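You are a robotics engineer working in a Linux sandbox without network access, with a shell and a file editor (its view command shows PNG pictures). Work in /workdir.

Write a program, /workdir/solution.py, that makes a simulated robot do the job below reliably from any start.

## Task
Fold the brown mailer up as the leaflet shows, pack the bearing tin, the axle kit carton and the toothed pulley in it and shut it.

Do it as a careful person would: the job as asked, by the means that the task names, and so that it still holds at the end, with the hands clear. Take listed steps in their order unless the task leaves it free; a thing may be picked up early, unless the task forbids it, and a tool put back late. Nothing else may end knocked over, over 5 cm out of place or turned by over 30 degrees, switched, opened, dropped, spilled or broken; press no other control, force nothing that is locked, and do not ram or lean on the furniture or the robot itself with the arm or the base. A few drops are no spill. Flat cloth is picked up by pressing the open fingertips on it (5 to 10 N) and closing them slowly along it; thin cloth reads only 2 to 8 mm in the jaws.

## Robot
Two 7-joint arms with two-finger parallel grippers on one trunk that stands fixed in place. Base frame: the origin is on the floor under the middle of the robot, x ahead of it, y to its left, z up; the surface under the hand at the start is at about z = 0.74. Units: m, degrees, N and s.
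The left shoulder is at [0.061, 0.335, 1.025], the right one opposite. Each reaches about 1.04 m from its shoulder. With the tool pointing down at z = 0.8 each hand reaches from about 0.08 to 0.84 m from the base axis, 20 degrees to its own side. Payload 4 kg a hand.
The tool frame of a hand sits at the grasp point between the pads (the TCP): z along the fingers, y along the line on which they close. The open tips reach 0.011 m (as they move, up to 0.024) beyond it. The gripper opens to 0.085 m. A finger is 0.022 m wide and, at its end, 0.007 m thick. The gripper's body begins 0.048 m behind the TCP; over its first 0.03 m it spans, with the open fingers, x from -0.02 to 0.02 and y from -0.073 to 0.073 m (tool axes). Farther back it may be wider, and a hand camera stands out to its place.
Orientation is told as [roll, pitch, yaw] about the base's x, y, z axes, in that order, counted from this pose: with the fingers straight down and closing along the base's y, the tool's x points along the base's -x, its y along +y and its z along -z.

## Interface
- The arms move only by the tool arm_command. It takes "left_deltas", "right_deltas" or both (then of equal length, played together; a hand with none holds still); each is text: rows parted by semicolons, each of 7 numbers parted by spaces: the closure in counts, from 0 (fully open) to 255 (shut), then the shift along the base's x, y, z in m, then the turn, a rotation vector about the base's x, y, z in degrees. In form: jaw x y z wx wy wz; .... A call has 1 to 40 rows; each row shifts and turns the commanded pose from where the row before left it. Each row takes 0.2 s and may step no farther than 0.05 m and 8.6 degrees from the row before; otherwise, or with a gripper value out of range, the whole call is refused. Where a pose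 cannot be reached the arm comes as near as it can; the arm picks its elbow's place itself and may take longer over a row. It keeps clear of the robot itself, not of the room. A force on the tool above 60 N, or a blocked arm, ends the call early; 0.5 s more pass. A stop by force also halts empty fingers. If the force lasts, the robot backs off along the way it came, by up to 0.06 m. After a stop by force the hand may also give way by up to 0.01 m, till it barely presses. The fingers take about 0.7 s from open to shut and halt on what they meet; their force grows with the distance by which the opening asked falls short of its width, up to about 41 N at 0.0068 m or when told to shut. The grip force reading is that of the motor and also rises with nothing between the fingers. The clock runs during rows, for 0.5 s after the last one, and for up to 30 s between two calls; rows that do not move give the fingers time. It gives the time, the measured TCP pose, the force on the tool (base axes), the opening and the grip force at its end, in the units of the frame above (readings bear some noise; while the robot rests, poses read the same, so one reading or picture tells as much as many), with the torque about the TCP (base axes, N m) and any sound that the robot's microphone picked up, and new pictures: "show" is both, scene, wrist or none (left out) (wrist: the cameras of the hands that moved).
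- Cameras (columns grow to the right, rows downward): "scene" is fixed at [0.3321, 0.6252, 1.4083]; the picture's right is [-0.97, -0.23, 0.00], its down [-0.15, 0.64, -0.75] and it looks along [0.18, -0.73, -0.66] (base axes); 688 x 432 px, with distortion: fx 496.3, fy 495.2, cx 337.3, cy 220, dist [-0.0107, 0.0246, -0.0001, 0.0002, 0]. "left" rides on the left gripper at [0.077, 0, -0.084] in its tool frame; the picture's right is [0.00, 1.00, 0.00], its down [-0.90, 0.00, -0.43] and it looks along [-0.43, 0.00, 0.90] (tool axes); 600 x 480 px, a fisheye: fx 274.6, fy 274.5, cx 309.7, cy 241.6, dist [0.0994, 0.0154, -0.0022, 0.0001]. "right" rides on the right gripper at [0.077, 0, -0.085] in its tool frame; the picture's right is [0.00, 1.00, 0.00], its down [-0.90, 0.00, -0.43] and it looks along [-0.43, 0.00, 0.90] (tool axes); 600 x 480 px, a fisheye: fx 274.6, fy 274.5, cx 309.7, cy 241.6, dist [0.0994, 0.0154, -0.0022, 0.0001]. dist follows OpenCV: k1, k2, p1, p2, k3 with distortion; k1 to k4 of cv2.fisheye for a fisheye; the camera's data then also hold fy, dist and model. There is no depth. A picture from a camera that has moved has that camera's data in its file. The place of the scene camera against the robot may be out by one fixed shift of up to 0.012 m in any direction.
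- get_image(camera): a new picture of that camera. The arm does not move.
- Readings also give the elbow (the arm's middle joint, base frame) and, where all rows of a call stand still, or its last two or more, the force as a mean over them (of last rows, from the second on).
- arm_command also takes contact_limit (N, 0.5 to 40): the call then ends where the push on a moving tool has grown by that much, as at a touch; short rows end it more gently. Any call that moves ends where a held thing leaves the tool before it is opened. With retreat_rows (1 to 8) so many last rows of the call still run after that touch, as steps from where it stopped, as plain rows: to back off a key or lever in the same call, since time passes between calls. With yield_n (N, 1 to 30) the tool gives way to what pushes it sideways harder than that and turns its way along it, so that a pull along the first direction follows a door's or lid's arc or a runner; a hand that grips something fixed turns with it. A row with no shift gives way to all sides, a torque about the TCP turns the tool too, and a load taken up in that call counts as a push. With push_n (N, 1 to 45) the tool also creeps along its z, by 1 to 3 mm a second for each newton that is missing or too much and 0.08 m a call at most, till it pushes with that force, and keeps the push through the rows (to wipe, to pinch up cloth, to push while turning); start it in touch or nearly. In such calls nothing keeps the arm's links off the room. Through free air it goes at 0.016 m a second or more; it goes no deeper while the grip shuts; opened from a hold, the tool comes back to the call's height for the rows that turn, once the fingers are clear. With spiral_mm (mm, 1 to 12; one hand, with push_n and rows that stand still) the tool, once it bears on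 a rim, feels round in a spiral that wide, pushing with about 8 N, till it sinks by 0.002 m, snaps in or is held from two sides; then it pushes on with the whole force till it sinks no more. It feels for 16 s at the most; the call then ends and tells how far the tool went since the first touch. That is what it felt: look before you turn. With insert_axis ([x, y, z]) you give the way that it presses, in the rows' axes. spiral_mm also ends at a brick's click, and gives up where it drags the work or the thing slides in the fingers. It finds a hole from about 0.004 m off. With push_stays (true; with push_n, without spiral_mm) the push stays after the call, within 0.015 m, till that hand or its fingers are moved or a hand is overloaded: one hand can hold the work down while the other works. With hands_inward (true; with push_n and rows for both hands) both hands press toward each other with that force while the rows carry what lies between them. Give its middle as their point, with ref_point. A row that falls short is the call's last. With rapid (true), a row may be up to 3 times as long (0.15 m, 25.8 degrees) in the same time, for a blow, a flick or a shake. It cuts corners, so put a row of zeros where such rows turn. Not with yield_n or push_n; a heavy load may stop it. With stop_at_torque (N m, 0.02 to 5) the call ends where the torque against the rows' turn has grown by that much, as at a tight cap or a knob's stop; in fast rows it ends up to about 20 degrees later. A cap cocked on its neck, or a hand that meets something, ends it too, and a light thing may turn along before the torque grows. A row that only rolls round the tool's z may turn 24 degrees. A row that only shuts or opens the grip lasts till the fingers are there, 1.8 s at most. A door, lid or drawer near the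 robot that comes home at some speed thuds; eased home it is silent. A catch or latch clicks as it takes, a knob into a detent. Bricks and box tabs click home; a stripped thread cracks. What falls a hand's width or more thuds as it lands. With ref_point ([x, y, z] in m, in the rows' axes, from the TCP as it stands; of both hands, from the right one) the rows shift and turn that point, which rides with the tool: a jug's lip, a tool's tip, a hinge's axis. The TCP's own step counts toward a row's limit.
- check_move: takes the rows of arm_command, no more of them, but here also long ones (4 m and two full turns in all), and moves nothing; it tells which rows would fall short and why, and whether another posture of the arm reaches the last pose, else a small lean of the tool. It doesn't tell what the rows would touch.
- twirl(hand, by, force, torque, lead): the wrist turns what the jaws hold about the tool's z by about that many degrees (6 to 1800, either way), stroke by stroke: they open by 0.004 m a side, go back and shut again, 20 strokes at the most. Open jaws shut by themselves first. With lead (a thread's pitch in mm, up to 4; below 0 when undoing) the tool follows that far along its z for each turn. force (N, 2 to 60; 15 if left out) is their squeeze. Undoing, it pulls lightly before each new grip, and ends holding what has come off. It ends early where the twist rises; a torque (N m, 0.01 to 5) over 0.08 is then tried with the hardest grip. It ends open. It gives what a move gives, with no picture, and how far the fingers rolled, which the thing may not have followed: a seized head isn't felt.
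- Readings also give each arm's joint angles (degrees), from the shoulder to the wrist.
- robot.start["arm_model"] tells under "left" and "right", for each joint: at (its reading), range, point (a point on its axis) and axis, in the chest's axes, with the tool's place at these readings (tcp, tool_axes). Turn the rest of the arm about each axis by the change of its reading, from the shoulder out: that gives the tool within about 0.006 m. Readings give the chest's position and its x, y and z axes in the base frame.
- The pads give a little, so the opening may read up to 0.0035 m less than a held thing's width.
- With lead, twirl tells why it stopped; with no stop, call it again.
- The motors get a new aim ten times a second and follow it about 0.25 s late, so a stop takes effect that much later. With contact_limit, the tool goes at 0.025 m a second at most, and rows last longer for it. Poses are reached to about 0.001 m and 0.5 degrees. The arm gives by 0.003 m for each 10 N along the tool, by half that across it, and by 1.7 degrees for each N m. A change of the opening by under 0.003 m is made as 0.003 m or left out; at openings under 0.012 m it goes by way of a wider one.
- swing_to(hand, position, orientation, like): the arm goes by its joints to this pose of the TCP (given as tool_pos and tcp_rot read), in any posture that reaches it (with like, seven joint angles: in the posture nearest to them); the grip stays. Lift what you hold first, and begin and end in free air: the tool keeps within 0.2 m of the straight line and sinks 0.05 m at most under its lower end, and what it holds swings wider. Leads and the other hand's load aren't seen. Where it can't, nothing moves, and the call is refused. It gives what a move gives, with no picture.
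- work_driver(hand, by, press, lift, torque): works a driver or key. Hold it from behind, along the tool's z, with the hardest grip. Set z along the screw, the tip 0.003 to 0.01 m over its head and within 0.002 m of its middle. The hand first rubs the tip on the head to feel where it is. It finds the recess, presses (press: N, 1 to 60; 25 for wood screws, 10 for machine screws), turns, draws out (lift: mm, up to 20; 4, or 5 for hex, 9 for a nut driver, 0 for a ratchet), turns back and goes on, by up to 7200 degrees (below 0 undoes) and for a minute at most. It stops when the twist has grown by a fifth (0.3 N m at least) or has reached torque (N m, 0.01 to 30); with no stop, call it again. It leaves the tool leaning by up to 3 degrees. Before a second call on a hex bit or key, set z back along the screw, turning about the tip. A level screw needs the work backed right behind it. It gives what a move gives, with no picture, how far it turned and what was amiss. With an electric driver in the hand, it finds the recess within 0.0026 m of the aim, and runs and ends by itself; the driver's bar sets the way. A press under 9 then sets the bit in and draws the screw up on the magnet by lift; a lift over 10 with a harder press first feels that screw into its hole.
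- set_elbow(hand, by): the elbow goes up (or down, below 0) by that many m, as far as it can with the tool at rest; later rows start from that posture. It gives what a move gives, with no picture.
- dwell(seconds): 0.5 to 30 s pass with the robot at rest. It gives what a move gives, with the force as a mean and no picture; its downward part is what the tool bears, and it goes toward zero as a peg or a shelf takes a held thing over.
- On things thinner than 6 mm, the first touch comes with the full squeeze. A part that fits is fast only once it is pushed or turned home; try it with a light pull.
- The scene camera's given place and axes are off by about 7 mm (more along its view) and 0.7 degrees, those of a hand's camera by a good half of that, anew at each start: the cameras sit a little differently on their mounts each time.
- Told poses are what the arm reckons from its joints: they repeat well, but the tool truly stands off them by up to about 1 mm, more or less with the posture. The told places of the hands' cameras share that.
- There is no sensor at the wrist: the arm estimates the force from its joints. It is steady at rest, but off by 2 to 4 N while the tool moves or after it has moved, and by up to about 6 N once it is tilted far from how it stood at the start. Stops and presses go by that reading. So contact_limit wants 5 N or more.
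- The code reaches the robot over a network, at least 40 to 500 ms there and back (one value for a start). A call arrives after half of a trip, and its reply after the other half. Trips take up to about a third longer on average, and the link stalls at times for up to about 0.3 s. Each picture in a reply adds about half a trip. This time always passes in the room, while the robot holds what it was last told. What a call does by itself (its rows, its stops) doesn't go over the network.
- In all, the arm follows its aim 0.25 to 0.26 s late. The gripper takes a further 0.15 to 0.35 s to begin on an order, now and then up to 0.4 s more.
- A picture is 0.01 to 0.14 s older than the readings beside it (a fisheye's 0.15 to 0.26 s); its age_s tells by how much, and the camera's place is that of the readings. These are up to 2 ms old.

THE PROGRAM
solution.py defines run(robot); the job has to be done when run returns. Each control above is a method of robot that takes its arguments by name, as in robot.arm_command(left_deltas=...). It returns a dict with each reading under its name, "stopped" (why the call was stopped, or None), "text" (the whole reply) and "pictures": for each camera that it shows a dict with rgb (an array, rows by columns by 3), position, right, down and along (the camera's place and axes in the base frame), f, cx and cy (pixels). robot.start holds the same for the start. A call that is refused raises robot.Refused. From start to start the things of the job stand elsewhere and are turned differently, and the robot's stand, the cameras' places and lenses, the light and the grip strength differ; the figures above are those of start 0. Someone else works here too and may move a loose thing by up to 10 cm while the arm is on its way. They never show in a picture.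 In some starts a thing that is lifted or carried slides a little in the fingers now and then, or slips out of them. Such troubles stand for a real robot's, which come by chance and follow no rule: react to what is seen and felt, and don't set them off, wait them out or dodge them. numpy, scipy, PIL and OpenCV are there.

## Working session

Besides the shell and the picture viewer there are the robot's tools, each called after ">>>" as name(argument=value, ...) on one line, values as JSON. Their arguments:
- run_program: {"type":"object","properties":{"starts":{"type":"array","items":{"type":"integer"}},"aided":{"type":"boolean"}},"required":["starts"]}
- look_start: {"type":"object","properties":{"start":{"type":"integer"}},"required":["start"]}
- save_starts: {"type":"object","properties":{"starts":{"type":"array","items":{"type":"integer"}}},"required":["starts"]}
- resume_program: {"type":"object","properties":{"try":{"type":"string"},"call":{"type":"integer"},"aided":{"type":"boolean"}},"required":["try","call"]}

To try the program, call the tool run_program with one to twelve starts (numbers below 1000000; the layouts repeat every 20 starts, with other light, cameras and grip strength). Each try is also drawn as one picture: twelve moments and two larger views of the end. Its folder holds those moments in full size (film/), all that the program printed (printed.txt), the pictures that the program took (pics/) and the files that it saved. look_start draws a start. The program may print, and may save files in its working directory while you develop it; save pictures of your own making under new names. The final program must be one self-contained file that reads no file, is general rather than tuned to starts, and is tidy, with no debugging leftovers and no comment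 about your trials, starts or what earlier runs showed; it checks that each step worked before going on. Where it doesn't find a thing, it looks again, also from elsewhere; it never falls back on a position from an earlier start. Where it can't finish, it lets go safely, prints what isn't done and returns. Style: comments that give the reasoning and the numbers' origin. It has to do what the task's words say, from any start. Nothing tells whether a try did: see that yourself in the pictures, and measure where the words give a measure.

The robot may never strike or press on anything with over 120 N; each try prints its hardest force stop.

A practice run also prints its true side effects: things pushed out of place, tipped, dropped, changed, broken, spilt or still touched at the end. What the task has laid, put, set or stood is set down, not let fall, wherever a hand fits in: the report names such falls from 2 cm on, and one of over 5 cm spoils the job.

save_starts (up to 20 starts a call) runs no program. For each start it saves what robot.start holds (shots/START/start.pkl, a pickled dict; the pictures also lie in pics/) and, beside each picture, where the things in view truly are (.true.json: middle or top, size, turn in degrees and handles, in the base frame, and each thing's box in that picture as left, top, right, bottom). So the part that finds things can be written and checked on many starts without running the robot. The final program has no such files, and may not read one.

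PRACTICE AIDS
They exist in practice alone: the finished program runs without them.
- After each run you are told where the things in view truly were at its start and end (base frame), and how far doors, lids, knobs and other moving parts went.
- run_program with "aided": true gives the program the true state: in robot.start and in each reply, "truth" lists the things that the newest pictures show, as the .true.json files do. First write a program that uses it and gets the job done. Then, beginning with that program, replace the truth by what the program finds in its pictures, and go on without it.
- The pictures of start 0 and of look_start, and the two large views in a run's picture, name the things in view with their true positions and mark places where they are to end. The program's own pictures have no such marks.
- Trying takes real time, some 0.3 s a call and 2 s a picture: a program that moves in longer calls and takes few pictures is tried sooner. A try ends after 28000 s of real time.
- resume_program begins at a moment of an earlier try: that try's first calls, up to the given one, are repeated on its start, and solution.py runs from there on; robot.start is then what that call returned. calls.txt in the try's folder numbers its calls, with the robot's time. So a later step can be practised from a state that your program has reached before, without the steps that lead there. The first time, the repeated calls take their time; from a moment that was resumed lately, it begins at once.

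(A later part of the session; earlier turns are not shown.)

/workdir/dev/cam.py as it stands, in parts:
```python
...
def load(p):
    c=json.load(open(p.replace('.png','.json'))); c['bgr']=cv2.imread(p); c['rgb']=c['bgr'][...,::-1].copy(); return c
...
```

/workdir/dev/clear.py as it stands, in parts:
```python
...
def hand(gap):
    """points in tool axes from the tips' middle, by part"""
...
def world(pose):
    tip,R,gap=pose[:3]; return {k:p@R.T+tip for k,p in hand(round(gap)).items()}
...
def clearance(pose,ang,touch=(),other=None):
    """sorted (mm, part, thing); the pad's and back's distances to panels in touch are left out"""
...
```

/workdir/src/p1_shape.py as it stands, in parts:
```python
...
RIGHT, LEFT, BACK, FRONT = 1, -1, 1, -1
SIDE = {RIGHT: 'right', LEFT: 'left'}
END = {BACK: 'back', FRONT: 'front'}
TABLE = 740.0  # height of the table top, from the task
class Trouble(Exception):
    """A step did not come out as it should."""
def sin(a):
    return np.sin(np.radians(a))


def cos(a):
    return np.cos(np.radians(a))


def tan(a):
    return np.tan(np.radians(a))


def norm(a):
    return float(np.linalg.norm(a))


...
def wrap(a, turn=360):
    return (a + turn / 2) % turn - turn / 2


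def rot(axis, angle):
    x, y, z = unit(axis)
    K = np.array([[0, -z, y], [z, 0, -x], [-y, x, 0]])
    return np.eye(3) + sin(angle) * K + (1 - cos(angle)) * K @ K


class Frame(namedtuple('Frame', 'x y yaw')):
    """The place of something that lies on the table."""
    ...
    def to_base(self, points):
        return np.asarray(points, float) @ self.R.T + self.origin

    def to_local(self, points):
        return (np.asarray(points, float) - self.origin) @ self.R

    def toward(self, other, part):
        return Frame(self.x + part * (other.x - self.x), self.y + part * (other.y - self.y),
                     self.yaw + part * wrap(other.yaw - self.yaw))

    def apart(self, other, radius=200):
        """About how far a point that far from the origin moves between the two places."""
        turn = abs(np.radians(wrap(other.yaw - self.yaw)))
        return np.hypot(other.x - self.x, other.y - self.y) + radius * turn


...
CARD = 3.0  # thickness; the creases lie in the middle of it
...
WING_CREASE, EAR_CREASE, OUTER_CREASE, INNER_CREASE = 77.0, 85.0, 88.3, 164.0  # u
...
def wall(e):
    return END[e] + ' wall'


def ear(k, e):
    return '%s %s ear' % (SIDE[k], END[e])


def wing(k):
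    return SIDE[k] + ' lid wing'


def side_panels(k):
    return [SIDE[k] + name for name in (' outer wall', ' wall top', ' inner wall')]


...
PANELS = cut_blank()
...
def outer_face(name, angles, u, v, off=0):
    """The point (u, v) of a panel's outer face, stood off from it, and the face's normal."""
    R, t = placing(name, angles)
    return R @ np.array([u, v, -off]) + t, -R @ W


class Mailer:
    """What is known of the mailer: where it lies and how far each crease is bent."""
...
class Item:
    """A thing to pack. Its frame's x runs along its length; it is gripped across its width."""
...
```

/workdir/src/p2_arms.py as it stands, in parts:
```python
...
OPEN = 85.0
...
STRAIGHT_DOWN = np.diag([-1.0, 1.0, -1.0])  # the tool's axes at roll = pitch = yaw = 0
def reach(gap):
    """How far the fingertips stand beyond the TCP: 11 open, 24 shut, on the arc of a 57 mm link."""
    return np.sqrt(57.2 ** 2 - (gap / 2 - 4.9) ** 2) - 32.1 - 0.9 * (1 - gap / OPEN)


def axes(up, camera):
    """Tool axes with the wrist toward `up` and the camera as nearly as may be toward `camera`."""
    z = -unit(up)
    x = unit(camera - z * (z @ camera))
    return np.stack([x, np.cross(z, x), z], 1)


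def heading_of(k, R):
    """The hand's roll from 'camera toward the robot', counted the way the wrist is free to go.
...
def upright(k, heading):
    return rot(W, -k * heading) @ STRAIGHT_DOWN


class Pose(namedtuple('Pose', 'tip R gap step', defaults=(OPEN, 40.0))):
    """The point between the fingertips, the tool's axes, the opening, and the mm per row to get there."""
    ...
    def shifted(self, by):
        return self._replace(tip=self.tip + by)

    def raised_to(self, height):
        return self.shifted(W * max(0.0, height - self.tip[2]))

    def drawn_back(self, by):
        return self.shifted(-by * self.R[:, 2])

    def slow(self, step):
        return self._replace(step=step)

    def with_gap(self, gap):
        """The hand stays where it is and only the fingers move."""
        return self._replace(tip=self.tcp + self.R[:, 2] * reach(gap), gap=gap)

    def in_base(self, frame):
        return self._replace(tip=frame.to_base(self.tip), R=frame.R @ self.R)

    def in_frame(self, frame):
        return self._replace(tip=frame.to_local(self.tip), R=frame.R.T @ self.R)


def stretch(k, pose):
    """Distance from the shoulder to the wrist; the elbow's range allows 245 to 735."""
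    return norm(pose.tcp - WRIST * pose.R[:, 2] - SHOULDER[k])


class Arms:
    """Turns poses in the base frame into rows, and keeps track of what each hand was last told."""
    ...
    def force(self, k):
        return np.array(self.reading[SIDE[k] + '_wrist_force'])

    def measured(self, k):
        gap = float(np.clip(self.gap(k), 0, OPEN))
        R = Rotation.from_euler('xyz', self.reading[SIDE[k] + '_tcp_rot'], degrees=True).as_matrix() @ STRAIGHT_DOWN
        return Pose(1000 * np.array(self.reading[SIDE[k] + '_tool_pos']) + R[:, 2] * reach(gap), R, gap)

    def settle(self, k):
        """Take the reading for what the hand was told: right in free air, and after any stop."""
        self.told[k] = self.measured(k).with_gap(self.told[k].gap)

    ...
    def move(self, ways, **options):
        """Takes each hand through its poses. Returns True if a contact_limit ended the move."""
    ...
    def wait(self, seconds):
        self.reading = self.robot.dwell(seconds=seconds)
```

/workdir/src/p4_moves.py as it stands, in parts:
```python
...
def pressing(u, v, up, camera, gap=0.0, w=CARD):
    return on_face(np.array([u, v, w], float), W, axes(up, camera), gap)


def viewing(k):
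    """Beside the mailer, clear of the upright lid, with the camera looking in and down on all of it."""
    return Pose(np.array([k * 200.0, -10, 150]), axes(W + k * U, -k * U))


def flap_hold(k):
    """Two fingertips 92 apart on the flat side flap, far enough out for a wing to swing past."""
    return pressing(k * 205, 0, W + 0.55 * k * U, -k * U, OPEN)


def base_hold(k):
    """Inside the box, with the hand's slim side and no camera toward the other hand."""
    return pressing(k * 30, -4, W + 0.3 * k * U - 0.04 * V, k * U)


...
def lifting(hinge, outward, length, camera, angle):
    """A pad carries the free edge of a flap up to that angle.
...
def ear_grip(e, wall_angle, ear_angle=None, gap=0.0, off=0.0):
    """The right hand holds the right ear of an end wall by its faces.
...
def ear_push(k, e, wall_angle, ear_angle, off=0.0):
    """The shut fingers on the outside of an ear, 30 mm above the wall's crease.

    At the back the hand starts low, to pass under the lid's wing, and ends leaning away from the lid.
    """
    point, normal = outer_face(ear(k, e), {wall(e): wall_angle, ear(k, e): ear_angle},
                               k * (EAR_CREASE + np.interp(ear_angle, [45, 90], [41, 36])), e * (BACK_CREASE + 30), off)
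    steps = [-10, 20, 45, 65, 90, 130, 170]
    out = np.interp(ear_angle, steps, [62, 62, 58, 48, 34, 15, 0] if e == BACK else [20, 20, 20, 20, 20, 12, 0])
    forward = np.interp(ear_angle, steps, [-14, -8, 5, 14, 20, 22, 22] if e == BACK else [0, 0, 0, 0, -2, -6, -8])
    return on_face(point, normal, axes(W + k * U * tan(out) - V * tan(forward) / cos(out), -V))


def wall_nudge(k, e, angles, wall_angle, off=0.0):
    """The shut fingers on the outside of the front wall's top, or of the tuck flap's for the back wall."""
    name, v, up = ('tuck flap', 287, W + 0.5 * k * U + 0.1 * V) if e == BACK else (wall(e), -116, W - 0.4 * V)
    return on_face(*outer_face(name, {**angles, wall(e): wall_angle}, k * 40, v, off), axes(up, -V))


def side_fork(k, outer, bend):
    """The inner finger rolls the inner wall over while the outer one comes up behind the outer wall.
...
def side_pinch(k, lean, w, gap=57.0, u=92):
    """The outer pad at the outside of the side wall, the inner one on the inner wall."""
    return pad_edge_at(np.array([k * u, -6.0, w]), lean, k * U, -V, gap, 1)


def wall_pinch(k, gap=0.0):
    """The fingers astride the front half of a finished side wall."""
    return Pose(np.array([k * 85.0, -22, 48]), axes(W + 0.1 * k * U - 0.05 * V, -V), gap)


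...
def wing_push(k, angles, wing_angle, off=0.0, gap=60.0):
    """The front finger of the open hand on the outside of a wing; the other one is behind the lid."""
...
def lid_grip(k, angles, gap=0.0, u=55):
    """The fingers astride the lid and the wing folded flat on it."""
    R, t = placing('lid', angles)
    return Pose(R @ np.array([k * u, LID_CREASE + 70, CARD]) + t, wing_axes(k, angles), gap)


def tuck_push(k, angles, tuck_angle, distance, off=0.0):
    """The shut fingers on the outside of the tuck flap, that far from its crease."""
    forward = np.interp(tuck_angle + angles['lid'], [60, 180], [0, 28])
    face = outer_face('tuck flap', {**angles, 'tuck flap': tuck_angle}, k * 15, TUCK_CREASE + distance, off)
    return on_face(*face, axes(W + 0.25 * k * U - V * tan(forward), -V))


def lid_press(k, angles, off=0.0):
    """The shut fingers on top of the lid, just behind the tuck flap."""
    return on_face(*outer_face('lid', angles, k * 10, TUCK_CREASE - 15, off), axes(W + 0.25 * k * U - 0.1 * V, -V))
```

```bash
cd /workdir/src && cat > p5_job.py <<'E'


# ---------------------------------------------------------------- laying out the table

def distance_to_blank(frame, point):
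    """From a point of the table to the flat blank lying at that frame; below 0 on it."""
    u, v = frame.to_local(point)[:2]
    return -max(cv2.pointPolygonTest(np.float32(panel.outline), (float(u), float(v)), True) for panel in PANELS.values())


def sliding_path(start, goal, leaflet_x):
    """Small steps from one place of the flat blank to another, pulled back from the leaflet."""
    corners = np.array([(u, v, 0) for panel in PANELS.values() for u, v in panel.outline], float)
    limit = leaflet_x - 12
    at_first = max(limit, start.to_base(corners)[:, 0].max())
    path = []
    for part in np.linspace(0, 1, int(start.apart(goal) / 12) + 2):
        frame = start.toward(goal, part)
        over = frame.to_base(corners)[:, 0].max() - np.interp(part, [0, 0.3], [at_first, limit])
        path.append(frame._replace(x=frame.x - max(0, over)))
    return path


def caging(corner, slack, w):
    """The shut fingers in a corner between an ear and a side flap, the camera toward the other hand."""
    a, b = corner
    return Pose(np.array([a * (136 + 11 + slack), b * (57.5 + 8 + slack), w]), axes(W, -a * U), 0.0)


def best_cage(path):
    """The pair of opposite corners in which the hands can follow most of the path, and how much."""
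    def possible(corners, frame):
        poses = {k: caging(corners[k], 0, 0).in_base(frame) for k in SIDE}
        across = poses[LEFT].tip - poses[RIGHT].tip
        # Beyond 72 degrees one arm would have to reach over the other.
        return across[1] > norm(across) * cos(72) and all(258 < stretch(k, poses[k]) < 720 for k in SIDE)

    def followed(corners):
        return len(list(itertools.takewhile(lambda frame: possible(corners, frame), path)))

    pairs = [{RIGHT: (a, b), LEFT: (-a, -b)} for a in (1, -1) for b in (1, -1)]
    corners = max(pairs, key=lambda pair: (followed(pair), pair[RIGHT][0]))
    return corners, followed(corners)


# Where a thing goes in the box, and how the hand leans there: `forward` keeps the gripper's body
# off the upright lid, `inward` its knuckles off the side walls.
Slot = namedtuple('Slot', 'u v forward inward')
SLOTS = {'axle kit carton': Slot(38, 3, 10, 12), 'bearing tin': Slot(-27, 28, 22, 7), 'toothed pulley': Slot(-21, -23, 0, 5)}


# ---------------------------------------------------------------- the job

class Job:
    def __init__(self, robot):
        self.arms = Arms(robot)
        self.box = Mailer()
        self.items = [Item('axle kit carton', 84, 34, False), Item('bearing tin', 49, 49, True),
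                      Item('toothed pulley', 51, 51, True)]
        self.eyes = Eyes(robot, self.box, self.items)
        self.workplace = None

    # ------------------------------------------------------------ small moves

    def go(self, k, *poses, **options):
        return self.arms.move({k: [pose.in_base(self.box.frame) for pose in poses]}, **options)

    def go_both(self, ways, **options):
        return self.arms.move({k: [pose.in_base(self.box.frame) for pose in poses] for k, poses in ways.items()}, **options)

    def told(self, k):
        return self.arms.told[k].in_frame(self.box.frame)

    def felt(self, k):
        return self.arms.measured(k).in_frame(self.box.frame)

    def withdraw(self, *hands):
        """Straight up, then out to the side from where the hand looks on."""
        self.go_both({k: [self.told(k).raised_to(140), viewing(k), viewing(k)] for k in hands})
        for k in hands:
            self.arms.settle(k)

    def look(self, *creases):
        """Updates the mailer's place and these creases; returns how far the mailer had moved."""
        before = self.box.frame
        if not self.eyes.follow_mailer(creases):
            raise Trouble('the mailer is not where it was')
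        return before.apart(self.box.frame)

    def press(self, k, pose, force):
        """Comes down on the card from just above it and keeps pressing; returns the height it stands at."""
        self.go(k, pose.shifted(15 * W), pose.shifted(3 * W).slow(6))
        self.go(k, *[self.told(k)] * 5, push_n=force, push_stays=True)
        self.arms.settle(k)
        return self.felt(k).tip[2] - pose.tip[2]

    def hold_down(self, k, pose, height=60):
        """One hand pins the mailer to the table. It looks again on the way, in case the mailer was moved."""
        for _ in range(4):
            self.go(k, self.told(k).raised_to(height), pose.raised_to(max(height, self.told(k).tip[2])), pose.raised_to(height))
            if self.look() < 4:
                break
        off = self.press(k, pose, 22)
        if abs(off) > 5:
            raise Trouble('the %s hand came down %.0f mm off the card' % (SIDE[k], off))

    def lift_flap(self, k, hinge, outward, length, camera):
        """Brings a flat flap upright while the other hand holds the card behind its crease."""
        start = lifting(hinge, outward, length, camera, 0)
        beside = start.shifted(12 * outward)
        self.go(k, beside.raised_to(max(100, self.told(k).tip[2])), beside.shifted(15 * W), beside.shifted(15 * W))
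        self.arms.settle(k)
        # The edge is only 3 mm high, so the table is felt for rather than trusted to the millimetre.
        self.go(k, beside.shifted(4 * W).slow(6), beside.shifted(-2.5 * W).slow(2.5), beside.shifted(-2.5 * W))
        down = (np.clip(self.felt(k).tip[2] - beside.tip[2], -2.5, 2) - 0.7) * W
        self.go(k, beside.shifted(down), start.shifted(down).slow(3.1), start.shifted(down),
                *[lifting(hinge, outward, length, camera, a).shifted(down * max(0, 1 - a / 10))
                  for a in (1, 2, 4, 6, 9, 12, 16, 20, 25, 30, 36, 43, 50, 57, 64, 72, 80, 90)])

    # ------------------------------------------------------------ the things to pack

    def nearer_hand(self, item):
        return LEFT if item.frame.y > self.box.frame.y else RIGHT

    def grasp_for(self, k, item, forward):
        """The grasp, in the base frame, that leaves the fingers and the elbow most room.

        The hand leans about the line on which it closes, so the pads stay upright on the thing.
        """
        if item.is_round:
            headings = np.arange(40, 221, 15)
        else:
            along = -k * item.frame.yaw % 180
            headings = [h for h in (along, along + 180) if 10 < h < 300]
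        centre = item.frame.origin + W * item.height / 2
        depth = (item.height / 2 - 3.8 - 11 * sin(forward)) / cos(forward)  # the pads' corners clear flat card

        def grasp(heading):
            R = upright(k, heading)
            R = rot(R[:, 1], -forward) @ R
            return Pose(centre + depth * R[:, 2], R, item.width)

        def room(heading):
            pose = grasp(heading)
            fingers = [centre + side * pose.R[:, 1] * (item.width / 2 + 16) for side in (1, -1)]
            gaps = [distance_to_item(other, finger) - 13 for finger in fingers
                    for other in self.items if other is not item and other.frame]
            return min([20, stretch(k, pose) - 255] + gaps) - abs(heading - 90) / 100

        return grasp(max(headings, key=room))

    def pick(self, item, forward):
        """Grips a thing and lifts it a little. Returns the hand and the grasp."""
        for _ in range(4):
            k = self.nearer_hand(item)
            grasp = self.grasp_for(k, item, forward)
            ready = grasp._replace(gap=min(OPEN, item.width + 18))
            high = max(self.arms.told[k].tip[2], TABLE + 140)
            self.arms.move({k: [self.arms.told[k].raised_to(high), ready.raised_to(high), *[ready.shifted(45 * W)] * 2]})
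            self.arms.settle(k)
            before = item.frame
            if not self.eyes.follow_item(item, [k]):
                self.search(item)
            elif item.frame.apart(before, 0 if item.is_round else 40) < 12:
                shift = item.frame.origin - before.origin
                turn = rot(W, 0 if item.is_round else wrap(item.frame.yaw - before.yaw, 180))
                grasp, ready = (pose._replace(tip=pose.tip + shift, R=turn @ pose.R) for pose in (grasp, ready))
                self.arms.move({k: [ready.shifted(20 * W)]})
                if not self.arms.move({k: [ready.slow(5)]}, contact_limit=10):
                    shut = grasp.with_gap(item.width - 10)
                    self.arms.move({k: [shut, shut, shut.shifted(18 * W).slow(9)]})
                    if self.holds(k, item):
                        return k, grasp
                self.arms.move({k: [self.arms.told[k].with_gap(ready.gap), ready.shifted(60 * W)]})
            if self.nearer_hand(item) != k:
                self.withdraw(k)
        raise Trouble('the %s could not be picked up' % item.name)

    def holds(self, k, item):
        return item.width - 6 < self.arms.gap(k) < item.width + 4

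    def search(self, item):
        """Looks for a thing over the whole table."""
        self.withdraw(*SIDE)
        if not any(self.eyes.find_item(item, pictures) for pictures in self.tour()):
            raise Trouble('the %s is nowhere to be seen' % item.name)
        self.withdraw(*SIDE)

    def tour(self):
        """Yields pictures of the table from one pair of places after another, with the wrists turned between."""
        for x, y, z, heading in ((440, 170, 290, 10), (430, 250, 250, 90), (400, 240, 240, 175), (450, 400, 280, 60)):
            poses = {k: Pose(np.array([x, -k * y, TABLE + z]), upright(k, heading)) for k in SIDE}
            self.arms.move({k: [self.arms.told[k].raised_to(TABLE + 240), pose, pose] for k, pose in poses.items()})
            yield self.eyes.pictures()

    def park(self, item, is_free):
        """Sets a thing down at the nearest spot that the folding leaves alone."""
        others = [other for other in self.items if other is not item]
        spots = [np.array([x, y, TABLE]) for x in range(360, 601, 20) for y in range(-560, 561, 20)
                 if self.eyes.table_edge + 70 < x < self.eyes.leaflet_x - 110 and y * item.frame.y > 0]
        spots.sort(key=lambda spot: norm(spot - item.frame.origin))
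        spot = next((spot for spot in spots if is_free(spot, item.radius + 8)
                     and all(distance_to_item(other, spot) > item.radius + 35 for other in others)), None)
        if spot is None:
            raise Trouble('there is no room for the ' + item.name)
        k, grasp = self.pick(item, 0 if stretch(self.nearer_hand(item), Pose(item.frame.origin, STRAIGHT_DOWN)) > 275 else 12)
        shut = grasp.with_gap(item.width - 10)
        there = shut.shifted(spot - item.frame.origin)
        self.arms.move({k: [shut.shifted(24 * W), there.shifted(24 * W).slow(25), there.shifted(0.5 * W).slow(6)]})
        if self.holds(k, item):
            item.frame = item.frame._replace(x=spot[0], y=spot[1])
        loose = self.arms.told[k].with_gap(min(OPEN, item.width + 14))
        self.arms.move({k: [loose, loose, loose.shifted(90 * W), loose.shifted(90 * W)]})
        if not self.eyes.follow_item(item, [k]):
            self.search(item)

    # ------------------------------------------------------------ getting ready

    def survey(self):
        pictures = []
        for count, more in enumerate(self.tour(), 1):
            pictures += more
            if count >= 3 and self.eyes.survey(pictures):
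                break
        else:
            raise Trouble('the mailer or a thing to pack is nowhere to be seen')
        # Square to the robot, the lid away from it; 230 leave room for a hand behind the upright lid.
        self.workplace = Frame(np.clip(self.eyes.leaflet_x - 230, 440, 470), 0.0, -90.0)

    def clear_table(self, path):
        """Moves aside whatever the blank would sweep, or a hand would meet at the side flaps."""
        def is_free(point, radius):
            u, v, _ = self.workplace.to_local(point)
            in_reach = abs(u) < 345 + radius and -200 < v < 130 + radius
            return not in_reach and all(distance_to_blank(frame, point) > radius + 25 for frame in path[1::2])

        for _ in range(7):
            in_the_way = [item for item in self.items if not is_free(item.frame.origin, item.radius)]
            if not in_the_way:
                return
            self.park(max(in_the_way, key=lambda item: abs(item.frame.y)), is_free)
        raise Trouble('the table could not be cleared')

    def square_up(self):
        """Slides the flat blank into place, caged between two fingertips."""
        goal = self.workplace._replace(x=min(self.workplace.x, self.eyes.leaflet_x - 312))  # the blank is 298 long
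        for _ in range(7):
            self.clear_table(sliding_path(self.box.frame, goal, self.eyes.leaflet_x))
            if self.box.frame.apart(goal) < 15:
                return
            path = sliding_path(self.box.frame, goal, self.eyes.leaflet_x)
            corners, count = best_cage(path)
            if count < 2:
                raise Trouble('the blank lies out of reach')
            self.go_both({k: [self.told(k).raised_to(110), caging(corners[k], 9, 110), caging(corners[k], 9, 70)] for k in SIDE})
            for k in SIDE:
                self.arms.settle(k)
            if self.look() > 10:
                continue
            self.go_both({k: [caging(corners[k], 9, 10), caging(corners[k], 9, 0.4).slow(4), caging(corners[k], 0.7, 0.4).slow(4)]
                          for k in SIDE})
            self.arms.move({k: [caging(corners[k], 0.7, 0.4).in_base(frame) for frame in path[1:count]] for k in SIDE})
            self.box.frame = path[count - 1]
            self.go_both({k: [caging(corners[k], 5, 0.4), caging(corners[k], 5, 20).slow(10), caging(corners[k], 5, 110)] for k in SIDE})
            self.look()
        raise Trouble('the blank could not be slid into place')

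    # ------------------------------------------------------------ folding

    def take_ear(self, e):
        """The right hand lifts the right ear of an end wall and grips it, as a handle for the wall."""
        for _ in range(3):
            self.hold_down(LEFT, pressing(-10, e * 88, W - 0.35 * U, U, 40.0))
            self.look(wall(e))
            self.lift_flap(RIGHT, (EAR_CREASE, e * 88), U, 51, e * V)
            self.go(RIGHT, ear_grip(e, 0, 88, 36, 12), ear_grip(e, 0, 80, 36, 4), *[ear_grip(e, 0)] * 3)
            self.withdraw(LEFT)
            if self.arms.gap(RIGHT) > CARD / 2:
                return
            self.go(RIGHT, *[ear_grip(e, 0, 80, 36)] * 2)
            self.withdraw(RIGHT)
        raise Trouble('the ear of the %s could not be lifted' % wall(e))

    def raise_wall(self, e):
        """Card springs back to about 0.58 of the angle it was held at, so the wall is held at 146 degrees."""
        self.withdraw(*SIDE)
        self.look()
        self.take_ear(e)
        self.go(LEFT, flap_hold(LEFT).raised_to(60))
        self.press(LEFT, flap_hold(LEFT), 22)
        self.go(RIGHT, *[ear_grip(e, a) for a in np.linspace(0, 146, 31)])
        self.arms.wait(20)
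        self.go(RIGHT, *[ear_grip(e, a) for a in np.linspace(146, 88, 13)])
        self.box.angles.update({wall(e): 88, ear(LEFT, e): -8})
        self.withdraw(LEFT)
        self.look(wall(e))
        grip = self.told(RIGHT)
        self.arms.move({RIGHT: [grip.in_base(self.workplace).slow(12)]})
        self.box.frame = self.workplace
        self.go(RIGHT, *[grip.with_gap(30)] * 2, grip.with_gap(30).drawn_back(80))
        self.withdraw(RIGHT)
        self.look(wall(e), ear(LEFT, e), ear(RIGHT, e))
        if self.box.angles[wall(e)] < 68:
            raise Trouble('the %s does not stay up' % wall(e))

    def fold_ear(self, k, e):
        """Pushed nearly flat on its wall and held, an ear springs back to a little over 90 degrees."""
        angles = self.box.angles
        for attempt in range(3):
            first = angles[wall(e)]
            start = ear_push(k, e, first, -10, 14)
            self.go(k, start.drawn_back(75).raised_to(140), start.drawn_back(75), start.slow(25))
            # The push also takes the wall back to about 72 degrees.
            stroke = np.linspace(-10, 168 + 5 * attempt, 24)
            poses = [ear_push(k, e, np.interp(a, [90, 160], [first, min(first, 74)]), a) for a in stroke]
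            self.go(k, *poses)
            self.arms.wait(10)
            self.go(k, *poses[:10:-1], poses[11].drawn_back(90))
            angles.update({wall(e): min(first, 74), ear(k, e): 95})
            self.withdraw(k)
            self.look(wall(e), ear(k, e))
            if angles[ear(k, e)] > 84:
                return
        raise Trouble('the %s does not stay in' % ear(k, e))

    def true_wall(self, k, e):
        """Under 84 degrees an ear's corner stands so high that the side wall cannot be rolled over it."""
        angles = self.box.angles
        for top in (93, 96, 98):
            if angles[wall(e)] > 85:
                return
            start = wall_nudge(k, e, angles, angles[wall(e)] - 5, 12)
            height = 290 if e == BACK else 140
            self.go(k, self.told(k).raised_to(height), start.raised_to(height), start,
                    *[wall_nudge(k, e, angles, a) for a in np.linspace(angles[wall(e)] - 5, top, 10)])
            self.arms.wait(2)
            end = wall_nudge(k, e, angles, 80)
            self.go(k, end.slow(12), end.raised_to(height), viewing(k).raised_to(height))
            angles[wall(e)] = 87
            self.withdraw(k)
            self.look(wall(e))
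        if angles[wall(e)] < 82:
            raise Trouble('the %s does not stand upright' % wall(e))

    def fold_ears(self, k):
        self.hold_down(-k, flap_hold(-k))
        for e in END:
            self.look(wall(e))
            self.fold_ear(k, e)
        if k == LEFT:
            for e in END:
                self.true_wall(k, e)
        self.withdraw(-k)

    def roll_side(self, k):
        """Raises an outer side wall, rolls the inner one over the ears and presses its tabs into the slots."""
        self.look(*map(wall, END))
        self.hold_down(-k, base_hold(-k), 130)
        flap = (k * OUTER_CREASE, -6), k * U, 141.7, -V
        self.lift_flap(k, *flap)
        # Let go, the flap rests near 45 degrees and both fingers can get to its outside.
        clear = lifting(*flap, 36)
        clear = clear.shifted(25 * (k * U * cos(36) + W * sin(36)))
        self.go(k, *[lifting(*flap, a) for a in (82, 74, 66, 58, 50, 43)], clear, clear.shifted(70 * k * U))
        self.go(k, *[side_fork(k, 40, 0).drawn_back(45)] * 2, side_fork(k, 40, 0))
        self.go(k, *[side_fork(k, a, b) for a, b in zip(range(40, 90, 7), (2, 5, 8, 10, 12, 13, 14, 15))],
                *[side_fork(k, 90, b) for b in (25, 35, 45, 55, 65, 75, 83, 90)],
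                *[side_pinch(k, lean, w) for lean, w in ((32, 46), (24, 44), (16, 42), (8, 39), (0, 36))])
        self.arms.heard = ''
        for gap, w, u in ((42, 33, 92), (30, 30, 92), (20, 30, 91), (12, 30, 90), (0, 30, 85)):
            self.go(k, *[side_pinch(k, 0, w, gap, u)] * 2)
        pinched = self.arms.gap(k)
        top = pressing(k * 84, -6, W + 0.1 * k * U, -V, w=73)
        self.go(k, *[side_pinch(k, 0, 30, 36, 103)] * 2, side_pinch(k, 0, 100, 36, 103), *[top.shifted(25 * W)] * 2)
        off = self.press(k, top, 18)
        print('side', pinched, off, self.arms.heard)
        self.box.angles.update(dict.fromkeys(side_panels(k) + [ear(k, e) for e in END], 90))
        self.withdraw(k)
        self.withdraw(-k)
        self.look(*map(wall, END))
        if 'click' not in self.arms.heard:
            raise Trouble('the tabs of the %s side wall did not click home' % SIDE[k])

    # ------------------------------------------------------------ packing and shutting

    def pack(self, item):
        slot = SLOTS[item.name]
        for _ in range(4):
            k, grasp = self.pick(item, slot.forward)
            shut = grasp.with_gap(item.width - 10)
            R = rot(V, -np.sign(slot.u) * slot.inward) @ axes(W - V * tan(slot.forward), -V)
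            # The thing is tilted with the hand; its lower edge is to end 1 mm over the floor.
            centre = np.array([slot.u, slot.v, CARD + 1 + item.width / 2 * sin(slot.inward) + item.height / 2])
            there = Pose(centre + R @ shut.R.T @ (shut.tip - item.frame.origin - W * item.height / 2), R, shut.gap)
            # It comes down clear of its neighbour and of the wall, and is slid the last 4 mm.
            down = there.shifted(-4 * V + 1.5 * W)
            above = down.drawn_back(100)
            beside = above._replace(tip=np.array([k * 200, -20, above.tip[2]]))
            self.arms.move({k: [shut.raised_to(TABLE + 60).slow(20)]})
            self.go(k, beside.slow(25), beside)
            self.look(wall(BACK))
            if self.holds(k, item):
                self.go(k, above.slow(25), down.drawn_back(25).slow(15), down.slow(6), there.slow(3))
                loose = there.with_gap(item.width + 6)
                self.go(k, loose, loose, loose.drawn_back(110).slow(20))
            self.withdraw(k)
            self.look()
            item.frame = Frame(*self.box.frame.to_base(centre)[:2], self.box.frame.yaw + 90)
            if self.eyes.sees_inside(item):
                return
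            self.search(item)
        raise Trouble('the %s did not get into the box' % item.name)

    def fold_wing(self, k, gap):
        """One finger sweeps the wing round, then the hand closes on wing and lid."""
        angles = dict(self.box.angles)
        behind = wing_push(k, angles, 0, 16)
        self.go(k, behind.drawn_back(70).raised_to(150), behind.drawn_back(70), behind.slow(25),
                *[wing_push(k, angles, a) for a in range(0, 136, 9)])
        self.go(k, *[lid_grip(k, angles, g, u).slow(4) for g, u in ((48, 46), (36, 48), (24, 52), (gap, 55), (gap, 55))])

    def shut(self):
        angles = self.box.angles
        self.look(wall(BACK), 'lid')
        self.go(RIGHT, wall_pinch(RIGHT, 40).raised_to(140), wall_pinch(RIGHT, 40).slow(20), *[wall_pinch(RIGHT)] * 2)
        self.look(wall(BACK), 'lid')
        self.fold_wing(LEFT, 0)
        print('wing gap', self.arms.gap(LEFT))
        angles[wing(LEFT)] = 180
        self.go(RIGHT, *[wall_pinch(RIGHT, 30)] * 2)
        self.withdraw(RIGHT)
        self.look(wall(BACK), 'lid')
        self.fold_wing(RIGHT, 12)
        self.look()
        self.arms.wait(4)
        self.go(RIGHT, *[lid_grip(RIGHT, angles, g, u).slow(4) for g, u in ((24, 52), (40, 50), (60, 45))],
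                *[wing_push(RIGHT, angles, a) for a in range(135, 80, -9)], wing_push(RIGHT, angles, 88).drawn_back(100))
        angles[wing(RIGHT)] = 95
        self.withdraw(RIGHT)
        self.look(wing(RIGHT))
        self.close_lid()

    def close_lid(self):
        angles = self.box.angles

        def at(lid):
            return {**angles, 'lid': lid}

        self.go(LEFT, *[lid_grip(LEFT, at(a)) for a in np.linspace(angles['lid'], 45, 9)])
        angles['lid'] = 45
        self.look()
        start = tuck_push(RIGHT, angles, 0, 45, 15)
        self.go(RIGHT, self.told(RIGHT).raised_to(250), start.raised_to(250), start,
                *[tuck_push(RIGHT, angles, a, np.interp(a, [40, 108], [45, 38])) for a in np.linspace(0, 108, 13)])
        self.look()
        stages = ((50, 109, 37), (55, 110, 35), (59, 110, 32), (63, 110, 30), (67, 108, 27), (70, 106, 24))
        self.go_both({LEFT: [lid_grip(LEFT, at(a)) for a, _, _ in stages],
                      RIGHT: [tuck_push(RIGHT, at(a), t, q) for a, t, q in stages]})
        angles.update({'lid': 70, 'tuck flap': 106})
        self.look()
        away = tuck_push(RIGHT, angles, 106, 24, 14)
        self.go(RIGHT, away.slow(7), away.shifted(45 * W), lid_press(RIGHT, angles, 25), lid_press(RIGHT, angles).slow(8))
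        self.look()
        loose = lid_grip(LEFT, angles, 14)
        self.go(LEFT, loose, loose, loose.drawn_back(70).slow(8))
        self.look()
        self.withdraw(LEFT)
        self.look()
        self.go(RIGHT, *[lid_press(RIGHT, at(a)) for a in np.linspace(70, 90, 8)])
        print('lid', self.felt(RIGHT).tip, self.arms.force(RIGHT), self.arms.heard)
        self.look()
        self.go(RIGHT, *[self.told(RIGHT)] * 5, push_n=10)
        self.arms.settle(RIGHT)
        print('lid', self.felt(RIGHT).tip, self.arms.force(RIGHT), self.arms.heard)
        self.look()
        self.withdraw(RIGHT)
        self.arms.wait(10)
        self.look()

    def steps(self):
        """The leaflet's order."""
        yield 'find the things', self.survey
        yield 'lay the blank square', self.square_up
        for e in END:
            yield 'raise the ' + wall(e), lambda: self.raise_wall(e)
        for k in SIDE:
            yield 'fold the %s ears in' % SIDE[k], lambda: self.fold_ears(k)
        for k in SIDE:
            yield 'roll the %s side wall in' % SIDE[k], lambda: self.roll_side(k)
        for item in self.items:
            yield 'pack the ' + item.name, lambda: self.pack(item)
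        yield 'shut the lid', self.shut


def distance_to_item(item, point):
    """From a point of the table to the outline of a thing."""
    along, across = np.abs(item.frame.to_local(point)[:2])
    if item.is_round:
        return np.hypot(along, across) - item.width / 2
    return np.hypot(max(0, along - item.length / 2), max(0, across - item.width / 2))
E
cat > stub_eyes.py <<'E'


# ---------------------------------------------------------------- STUB eyes (truth)
import pickle, sys
np.set_printoptions(precision=1, suppress=True, linewidth=200)
def short(k): return ''.join(w[0] for w in k.split()).upper() if ' ' in k else k
class Eyes:
    def __init__(s, robot, box, items):
        s.robot, s.box, s.items = robot, box, items; s.T = {}; s.n = 0; s.table_edge = 290; s.leaflet_x = 780
        s.upd(robot.start)
    def upd(s, r):
        seen = {t['name'].replace('brown mailer ', ''): t for t in r.get('truth', []) or []}
        s.T.update(seen); return seen
    def pictures(s, hands=SIDE):
        out = []; s.seen = {}
        for k in hands:
            r = s.robot.get_image(camera=SIDE[k]); s.seen.update(s.upd(r)); out.append((k, r['pictures'][SIDE[k]]))
        f = sys._getframe(1); tag = []
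        while f and f.f_code.co_name != 'run':
            if f.f_code.co_name not in ('look', 'follow_mailer', '<lambda>', '<genexpr>'): tag.append(f.f_code.co_name)
            f = f.f_back
        s.tag = '<'.join(tag[:2])
        if not getattr(s.robot, 'dry', False):
            pickle.dump(dict(tag=s.tag, pics=out, seen=s.seen, T=s.T, frame=s.box.frame and tuple(s.box.frame), angles=dict(s.box.angles)), open('look_%03d.pkl' % s.n, 'wb'))
        s.n += 1
        return out
    def fr(s, n): t = s.T[n]; return Frame(1000 * t['centre'][0], 1000 * t['centre'][1], t['yaw'])
    def survey(s, pictures):
        s.box.frame = s.fr('brown mailer')
        for i in s.items: i.frame = s.fr(i.name)
        return True
    def follow_mailer(s, creases):
        s.pictures()
        if getattr(s.robot, 'dry', False): return True
        s.box.frame = s.fr('brown mailer')
        for c in creases:
            if c in s.seen: s.box.angles[c] = s.seen[c]['now']
        now = {k: round(t['now']) for k, t in s.seen.items() if 'now' in t}; old = getattr(s, 'old', {})
        print('%d %s' % (s.n - 1, s.tag), ' '.join('%s=%d' % (short(k), a) for k, a in sorted(now.items()) if abs(a - old.get(k, 0)) > 1), '| %.0f %.0f %.0f' % s.box.frame, 'TILT %s' % s.T['brown mailer']['tilt'] if s.T['brown mailer']['tilt'] else '')
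        s.old = {**old, **{k: a for k, a in now.items() if abs(a - old.get(k, 0)) > 1}}
        return True
    def follow_item(s, item, hands):
        s.pictures(hands)
        if getattr(s.robot, 'dry', False): return True
        if item.name in s.seen: item.frame = s.fr(item.name)
        print('%d %s' % (s.n - 1, s.tag), item.name in s.seen, '%.0f %.0f %.0f' % item.frame)
        return item.name in s.seen
    def find_item(s, item, pictures):
        if item.name in s.seen: item.frame = s.fr(item.name); return True
    def sees_inside(s, item):
        if getattr(s.robot, 'dry', False): return True
        s.pictures(); item.frame = s.fr(item.name); p = s.box.frame.to_local(1000 * np.array(s.T[item.name]['centre']))
        print(item.name, 'at', p, 'yaw', item.frame.yaw - s.box.frame.yaw, s.T[item.name]['tilt']); return abs(p[0]) < 70 and abs(p[1]) < 50
E
cat > main_dev.py <<'E'


def run(robot, first=FIRST, last=LAST):
    job = Job(robot); calls = [0]
    for i, (name, step) in enumerate(job.steps()):
        if i < first:
            continue
        if i == first and first > 0:
            job.arms.wait(0.5) if 0 else None
            job.eyes.pictures(); job.eyes.survey([]); job.workplace = Frame(470, 0, -90)
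            for n, t in job.eyes.T.items():
                if 'now' in t: job.box.angles[n] = t['now']
        if i > last: break
        print('==', i, name, 't=%.0f' % job.arms.reading['time_s'])
        try: step()
        except Trouble as t:
            print('TROUBLE', t, [job.arms.reading[h + '_joint angles'] for h in ('left', 'right')]); job.eyes.follow_mailer([]); return
E
cat > build.sh <<'E'
#!/bin/bash
# build.sh [first [last]] : dev build on truth
cd /workdir/src; (cat p1_shape.py p2_arms.py stub_eyes.py p4_moves.py p5_job.py; echo "FIRST,LAST=${1:-0},${2:-99}"; cat main_dev.py) > ../solution.py
E
chmod +x build.sh; ./build.sh
cat > dry.py <<'E'
"""dry run of solution.py on a mock robot: clearances, stretch, heading, low footprint"""
import sys,pickle,json; sys.path[:0]=['/workdir','/workdir/dev']
import numpy as np, solution as S, clear as C
from scipy.spatial.transform import Rotation as Rot
from scipy.spatial import cKDTree
N=int(sys.argv[1]); first=int(sys.argv[2]); last=int(sys.argv[3])
class Mock:
    dry=True
    def __init__(s):
        s.start=pickle.load(open(f'/workdir/shots/{N}/start.pkl','rb')); T={}
        for c in ('scene','left','right'): T.update({x['name']:x for x in json.load(open(f'/workdir/shots/{N}/pics/000_{c}.true.json'))['things']})
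        s.start['truth']=list(T.values()); s.t=0; s.low=[]; s.last=None
        s.p={h:np.array(s.start[h+'_tool_pos']) for h in ('left','right')}; s.R={h:Rot.from_euler('xyz',s.start[h+'_tcp_rot'],degrees=True).as_matrix()@S.STRAIGHT_DOWN for h in s.p}; s.g={h:85. for h in s.p}; s.held={h:0 for h in s.p}
    def pose(s,h): return S.Pose(1000*s.p[h]+s.R[h][:,2]*S.reach(s.g[h]),s.R[h],s.g[h])
    def read(s):
        r={'stopped':None,'text':'heard: click','time_s':s.t}
        for h in s.p: r.update({h+'_tool_pos':s.p[h],h+'_tcp_rot':Rot.from_matrix(s.R[h]@S.STRAIGHT_DOWN).as_euler('xyz',degrees=True),h+'_finger_gap':s.g[h]/1000,h+'_wrist_force':[0,0,0],h+'_joint angles':[]})
        return r
    def dwell(s,seconds): s.t+=seconds; return s.read()
    def get_image(s,camera): s.t+=.4; return {'pictures':{camera:None}}
    def arm_command(s,left_deltas=None,right_deltas=None,**kw):
        f=sys._getframe(1); st=[]
        while f:
            if f.f_code.co_name=='run': job=f.f_locals['job']; break
            if f.f_code.co_name not in('move','go','go_both','<lambda>'): st.append(f.f_code.co_name)
            f=f.f_back
        rows={h:[list(map(float,r.split())) for r in d.split(';')] for h,d in (('left',left_deltas),('right',right_deltas)) if d}
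        n=len(next(iter(rows.values()))); worst={}; s.t+=.2*n+.8
        def note(key,val,txt):
            if key not in worst or val<worst[key][0]: worst[key]=(val,txt)
        for i in range(n):
            for h,v in rows.items():
                r=v[i]; assert np.linalg.norm(r[1:4])<=.05 and np.linalg.norm(r[4:])<=8.6,r
                s.p[h]=s.p[h]+r[1:4]; s.R[h]=Rot.from_rotvec(np.radians(r[4:])).as_matrix()@s.R[h]; s.g[h]=min(85,85.2*(1-r[0]/255))
            F=job.box.frame
            if F is None or st[-1] in ('survey',) : F=S.Frame(2000,0,0)
            P={h:s.pose(h).in_frame(F) for h in s.p}
            for h in rows:
                k=1 if h=='right' else -1; d=S.stretch(k,s.pose(h)); hd=S.heading_of(k,s.R[h])
                if d<265 or d>700: note(h[0]+' stretch',d,'%.0f'%d)
                if hd<-15 or hd>290: note(h[0]+' heading',hd,'%.0f'%hd)
                if P[h].tip[2]<330:
                    for d,part,thing in C.clearance(P[h],job.box.angles):
                        if d<7 and part not in('pad','back'): note(h[0]+' '+S.short(thing),d,'%.0f/%s@%d'%(d,part,i))
                    w=np.vstack(list(C.world(P[h]).values())); w=w[w[:,2]<21]
                    if len(w) and st[-1] not in('square_up','pack'): s.low.append(w[:,:2])
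            if np.linalg.norm(P['left'].tip-P['right'].tip)<450:
                d=cKDTree(np.vstack(list(C.world(P['left']).values()))).query(np.vstack(list(C.world(P['right']).values()))[::3])[0].min()
                if d<30: note('HANDS',d,'%.0f@%d'%(d,i))
        if worst: print('  ','<'.join(st[:2]),n,' '.join(k+'='+v[1] for k,v in worst.items()))
        r=s.read()
        if st[0]=='withdraw' and st[1]=='take_ear': r['right_finger_gap']=.0032
        if st[0] in('pick','park','pack'):
            for h in rows: r[h+'_finger_gap']+=.009*(s.g[h]<45)
        return r
m=Mock(); S.run(m,first,last); print('time',m.t)
if m.low:
    L=np.vstack(m.low)
    for a in range(140,400,30):
        q=L[(abs(L[:,0])>=a)&(abs(L[:,0])<a+30)]
        if len(q): print('low |u|',a,'v %.0f..%.0f'%(q[:,1].min(),q[:,1].max()),end='; ')
E
time python3 dry.py 10 0 99
```

```text
== 0 find the things t=0
== 1 lay the blank square t=10
== 2 raise the back wall t=69
   lift_flap<take_ear 17 HANDS=25@15
   lift_flap<take_ear 6 HANDS=27@0
   lift_flap<take_ear 24 HANDS=2@22
   take_ear<raise_wall 8 HANDS=0@1
== 3 raise the front wall t=141
   lift_flap<take_ear 17 HANDS=25@15
   lift_flap<take_ear 6 HANDS=27@0
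   lift_flap<take_ear 24 HANDS=2@23
   take_ear<raise_wall 8 HANDS=1@1
== 4 fold the right ears in t=212
   fold_ear<fold_ears 24 r RLW=-0/box@23 r lid=-1/box@23
   fold_ear<fold_ears 16 r lid=-1/box@0 r RLW=-0/box@0
   fold_ear<fold_ears 24 r RFE=4/foll@0
== 5 fold the left ears in t=279
   fold_ear<fold_ears 17 l LFE=2/foll@16
== 6 roll the right side wall in t=377
   press<hold_down 5 l FW=5/link@4
   press<hold_down 5 l FW=5/link@0
   roll_side 22 HANDS=2@21
   roll_side 2 HANDS=12@0
   roll_side 2 HANDS=18@0
   roll_side 2 HANDS=22@0
   roll_side 2 HANDS=26@0
   roll_side 2 r RFE=-1/foll@0 HANDS=28@0
   roll_side 6 HANDS=25@0
side 0.0 2.9997984305778687  click click click click click click click click
   withdraw<roll_side 30 l TF=-2/link@4
== 7 roll the left side wall in t=433
   press<hold_down 5 r FW=5/link@4
   press<hold_down 5 r FW=5/link@0
   roll_side 22 HANDS=2@21
   roll_side 2 HANDS=12@0
   roll_side 2 HANDS=18@0
   roll_side 2 HANDS=22@0
   roll_side 2 HANDS=26@0
   roll_side 2 l LFE=-1/foll@0 HANDS=28@0
   roll_side 6 HANDS=25@0
side 0.0 3.000797165514939  click click click click click click click click
   withdraw<roll_side 30 r TF=-2/link@4
== 8 pack the axle kit carton t=489
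   pack 8 r RIW=1/link@0 r RWT=1/link@0 r RFE=6/foll@0
== 9 pack the bearing tin t=514
   pack 20 l LIW=6/link@19 l LWT=6/link@19 l FW=3/cam@19
   pack 8 l LIW=0/link@0 l LWT=0/link@0 l FW=3/cam@0 l LBE=6/link@0 l LOW=7/link@0
== 10 pack the toothed pulley t=540
   pack 8 r LIW=4/link@0 r LWT=4/link@0
== 11 shut the lid t=565
   fold_wing<shut 24 l LLW=-1/palm@22
   fold_wing<shut 8 l LLW=-1/palm@2
wing gap 0.0
   fold_wing<shut 24 r RLW=-1/palm@22
   fold_wing<shut 8 r RLW=-1/palm@2
   shut 15 r RLW=-1/palm@0
   close_lid<shut 30 r TF=-2/foll@22
   close_lid<shut 6 r TF=-1/box@4 l LOW=6/foll@5 l LWT=6/foll@5
   close_lid<shut 11 l LOW=2/foll@0 l LWT=2/foll@0
lid [ 10.   -34.01  80.24] [0 0 0]  click click click click click click click click click click click click click click click click click click click click click click click click click click click click click click click click click click click click click click click click click click click click click click click click click click click click click
lid [ 10.   -34.01  80.24] [0 0 0]  click click click click click click click click click click click click click click click click click click click click click click click click click click click click click click click click click click click click click click click click click click click click click click click click click click click click click click
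time 652.1999999999988
low |u| 140 v -99..123; low |u| 170 v -52..124; low |u| 200 v -81..131; low |u| 230 v -69..136; low |u| 260 v -21..9; 
real	1m4.503s
user	1m3.906s
sys	0m0.580s
```

```bash
cd /workdir/src && python3 - <<'E'
def sub(f,*pairs):
    s=open(f).read()
    for a,b in pairs:
        assert s.count(a)==1,(a,s.count(a)); s=s.replace(a,b)
    open(f,'w').write(s)
sub('p4_moves.py',("[-14, -8, 5, 14, 20, 22, 22]","[-14, -8, 5, 14, 21, 25, 26]"),("pressing(k * 30, -4, W","pressing(k * 30, -3, W"))
sub('p5_job.py',("pressing(-10, e * 88, W - 0.35 * U, U, 40.0)","pressing(-30, e * 88, W - 0.45 * U, U, 40.0)"),
("Slot(38, 3, 10, 12), 'bearing tin': Slot(-27, 28, 22, 7), 'toothed pulley': Slot(-21, -23, 0, 5)","Slot(36, 3, 10, 17), 'bearing tin': Slot(-25, 28, 19, 14), 'toothed pulley': Slot(-21, -23, 0, 10)"),
("abs(u) < 345 + radius","abs(u) < 305 + radius"),
("""        self.go_both({k: [self.told(k).raised_to(140), viewing(k), viewing(k)] for k in hands})
""","""        ways = {}
        for k in hands:
            up = self.told(k).raised_to(140)
            up = up.shifted(V * np.clip(-12 - up.tip[1], -10, 0))  # away from the lid
            ways[k] = [up, viewing(k), viewing(k)]
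            if heading_of(k, self.arms.told[k].R) > 200:  # the camera swings round beside the box, not over it
                ways[k].insert(1, up._replace(tip=viewing(k).tip))
        self.go_both(ways)
"""),
("""            self.go(k, self.told(k).raised_to(height), pose.raised_to(max(height, self.told(k).tip[2])), pose.raised_to(height))
""","""            up = self.told(k).raised_to(height)
            self.go(k, up._replace(R=pose.R), pose.raised_to(up.tip[2]), *[pose.raised_to(height)] * 2)
"""),
("""                *[side_pinch(k, lean, w) for lean, w in ((32, 46), (24, 44), (16, 42), (8, 39), (0, 36))])
        self.arms.heard = ''
        for gap, w, u in ((42, 33, 92), (30, 30, 92), (20, 30, 91), (12, 30, 90), (0, 30, 85)):
            self.go(k, *[side_pinch(k, 0, w, gap, u)] * 2)
""","""                *[side_pinch(k, lean, w) for lean, w in ((32, 46), (24, 44), (16, 42), (9, 39))])
        self.arms.heard = ''
        for lean, gap, w, u in ((5, 44, 34, 92), (0, 30, 30, 92), (0, 20, 30, 91), (0, 12, 30, 90), (0, 0, 30, 85)):
            self.go(k, *[side_pinch(k, lean, w, gap, u)] * 2)
"""),
("(67, 108, 27), (70, 106, 24))","(66, 108, 28), (68, 107, 26))"),("{'lid': 70, 'tuck flap': 106}","{'lid': 68, 'tuck flap': 107}"),("tuck_push(RIGHT, angles, 106, 24, 14)","tuck_push(RIGHT, angles, 107, 26, 14)"),
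("loose = lid_grip(LEFT, angles, 14)","loose = lid_grip(LEFT, angles, 14).shifted(4 * outer_face('lid', angles, 0, 0)[1])"),("np.linspace(70, 90, 8)","np.linspace(68, 90, 8)"),
("self.arms.heard)\n        self.look()\n        self.go(RIGHT, *[self.told","self.arms.heard[-30:])\n        self.look()\n        self.go(RIGHT, *[self.told"),
("self.arms.heard)\n        self.look()\n        self.withdraw(RIGHT)","self.arms.heard[-30:])\n        self.look()\n        self.withdraw(RIGHT)"),
)
E
cat > sub.py <<'E'
def sub(f,*pairs):
    s=open(f).read()
    for a,b in pairs:
        assert s.count(a)==1,(a,s.count(a)); s=s.replace(a,b)
    open(f,'w').write(s)
E
./build.sh; python3 dry.py 10 0 99 | cut -c1-150 | grep -v "^==\|^lid\|^side"
```

```text
   lift_flap<take_ear 24 HANDS=21@23
   take_ear<raise_wall 8 HANDS=8@1
   lift_flap<take_ear 24 HANDS=21@23
   take_ear<raise_wall 8 HANDS=5@2
   fold_ear<fold_ears 24 r lid=4/box@23 r RLW=4/box@23
   fold_ear<fold_ears 16 r lid=4/box@0 r RLW=4/box@0
   fold_ear<fold_ears 24 r RFE=4/foll@0
   fold_ear<fold_ears 17 l LFE=2/foll@16
   press<hold_down 5 l lid=6/link@4 l FW=6/link@4
   press<hold_down 5 l FW=6/link@0 l lid=6/link@0
   roll_side 21 HANDS=16@20
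   roll_side 2 HANDS=20@0
   roll_side 2 HANDS=18@0
   roll_side 2 HANDS=23@0
   roll_side 2 HANDS=26@0
   roll_side 2 HANDS=28@0
   roll_side 6 HANDS=25@0
   press<hold_down 5 r lid=6/link@4 r FW=6/link@4
   press<hold_down 5 r FW=6/link@0 r lid=6/link@0
   roll_side 21 HANDS=16@20
   roll_side 2 HANDS=20@0
   roll_side 2 HANDS=18@0
   roll_side 2 HANDS=22@0
   roll_side 2 HANDS=26@0
   roll_side 2 HANDS=28@0
   roll_side 6 HANDS=25@0
   pack 20 l FW=5/cam@19
   pack 8 l FW=5/cam@0
   fold_wing<shut 24 l LLW=-1/palm@22
   fold_wing<shut 8 l LLW=-1/palm@2
wing gap 0.0
   fold_wing<shut 24 r RLW=-1/palm@22
   fold_wing<shut 8 r RLW=-1/palm@2
   shut 15 r RLW=-1/palm@0
   close_lid<shut 30 r TF=-2/foll@22
   close_lid<shut 6 r TF=-2/box@5
   close_lid<shut 11 l LOW=6/foll@0 l LWT=6/foll@0
   close_lid<shut 8 r TF=-2/foll@7 r lid=-2/link@7
   close_lid<shut 5 r TF=-2/foll@0 r lid=-2/link@0
time 640.1999999999987
low |u| 140 v -99..123; low |u| 170 v -52..124; low |u| 200 v -81..131; low |u| 230 v -69..136; low |u| 260 v -21..9; 
```

```bash
cd /workdir/src && sed -i 's/pressing(-30, e \* 88, W - 0.45 \* U/pressing(-38, e * 88, W - 0.5 * U/' p5_job.py && ./build.sh
```

```text
(no output)
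```

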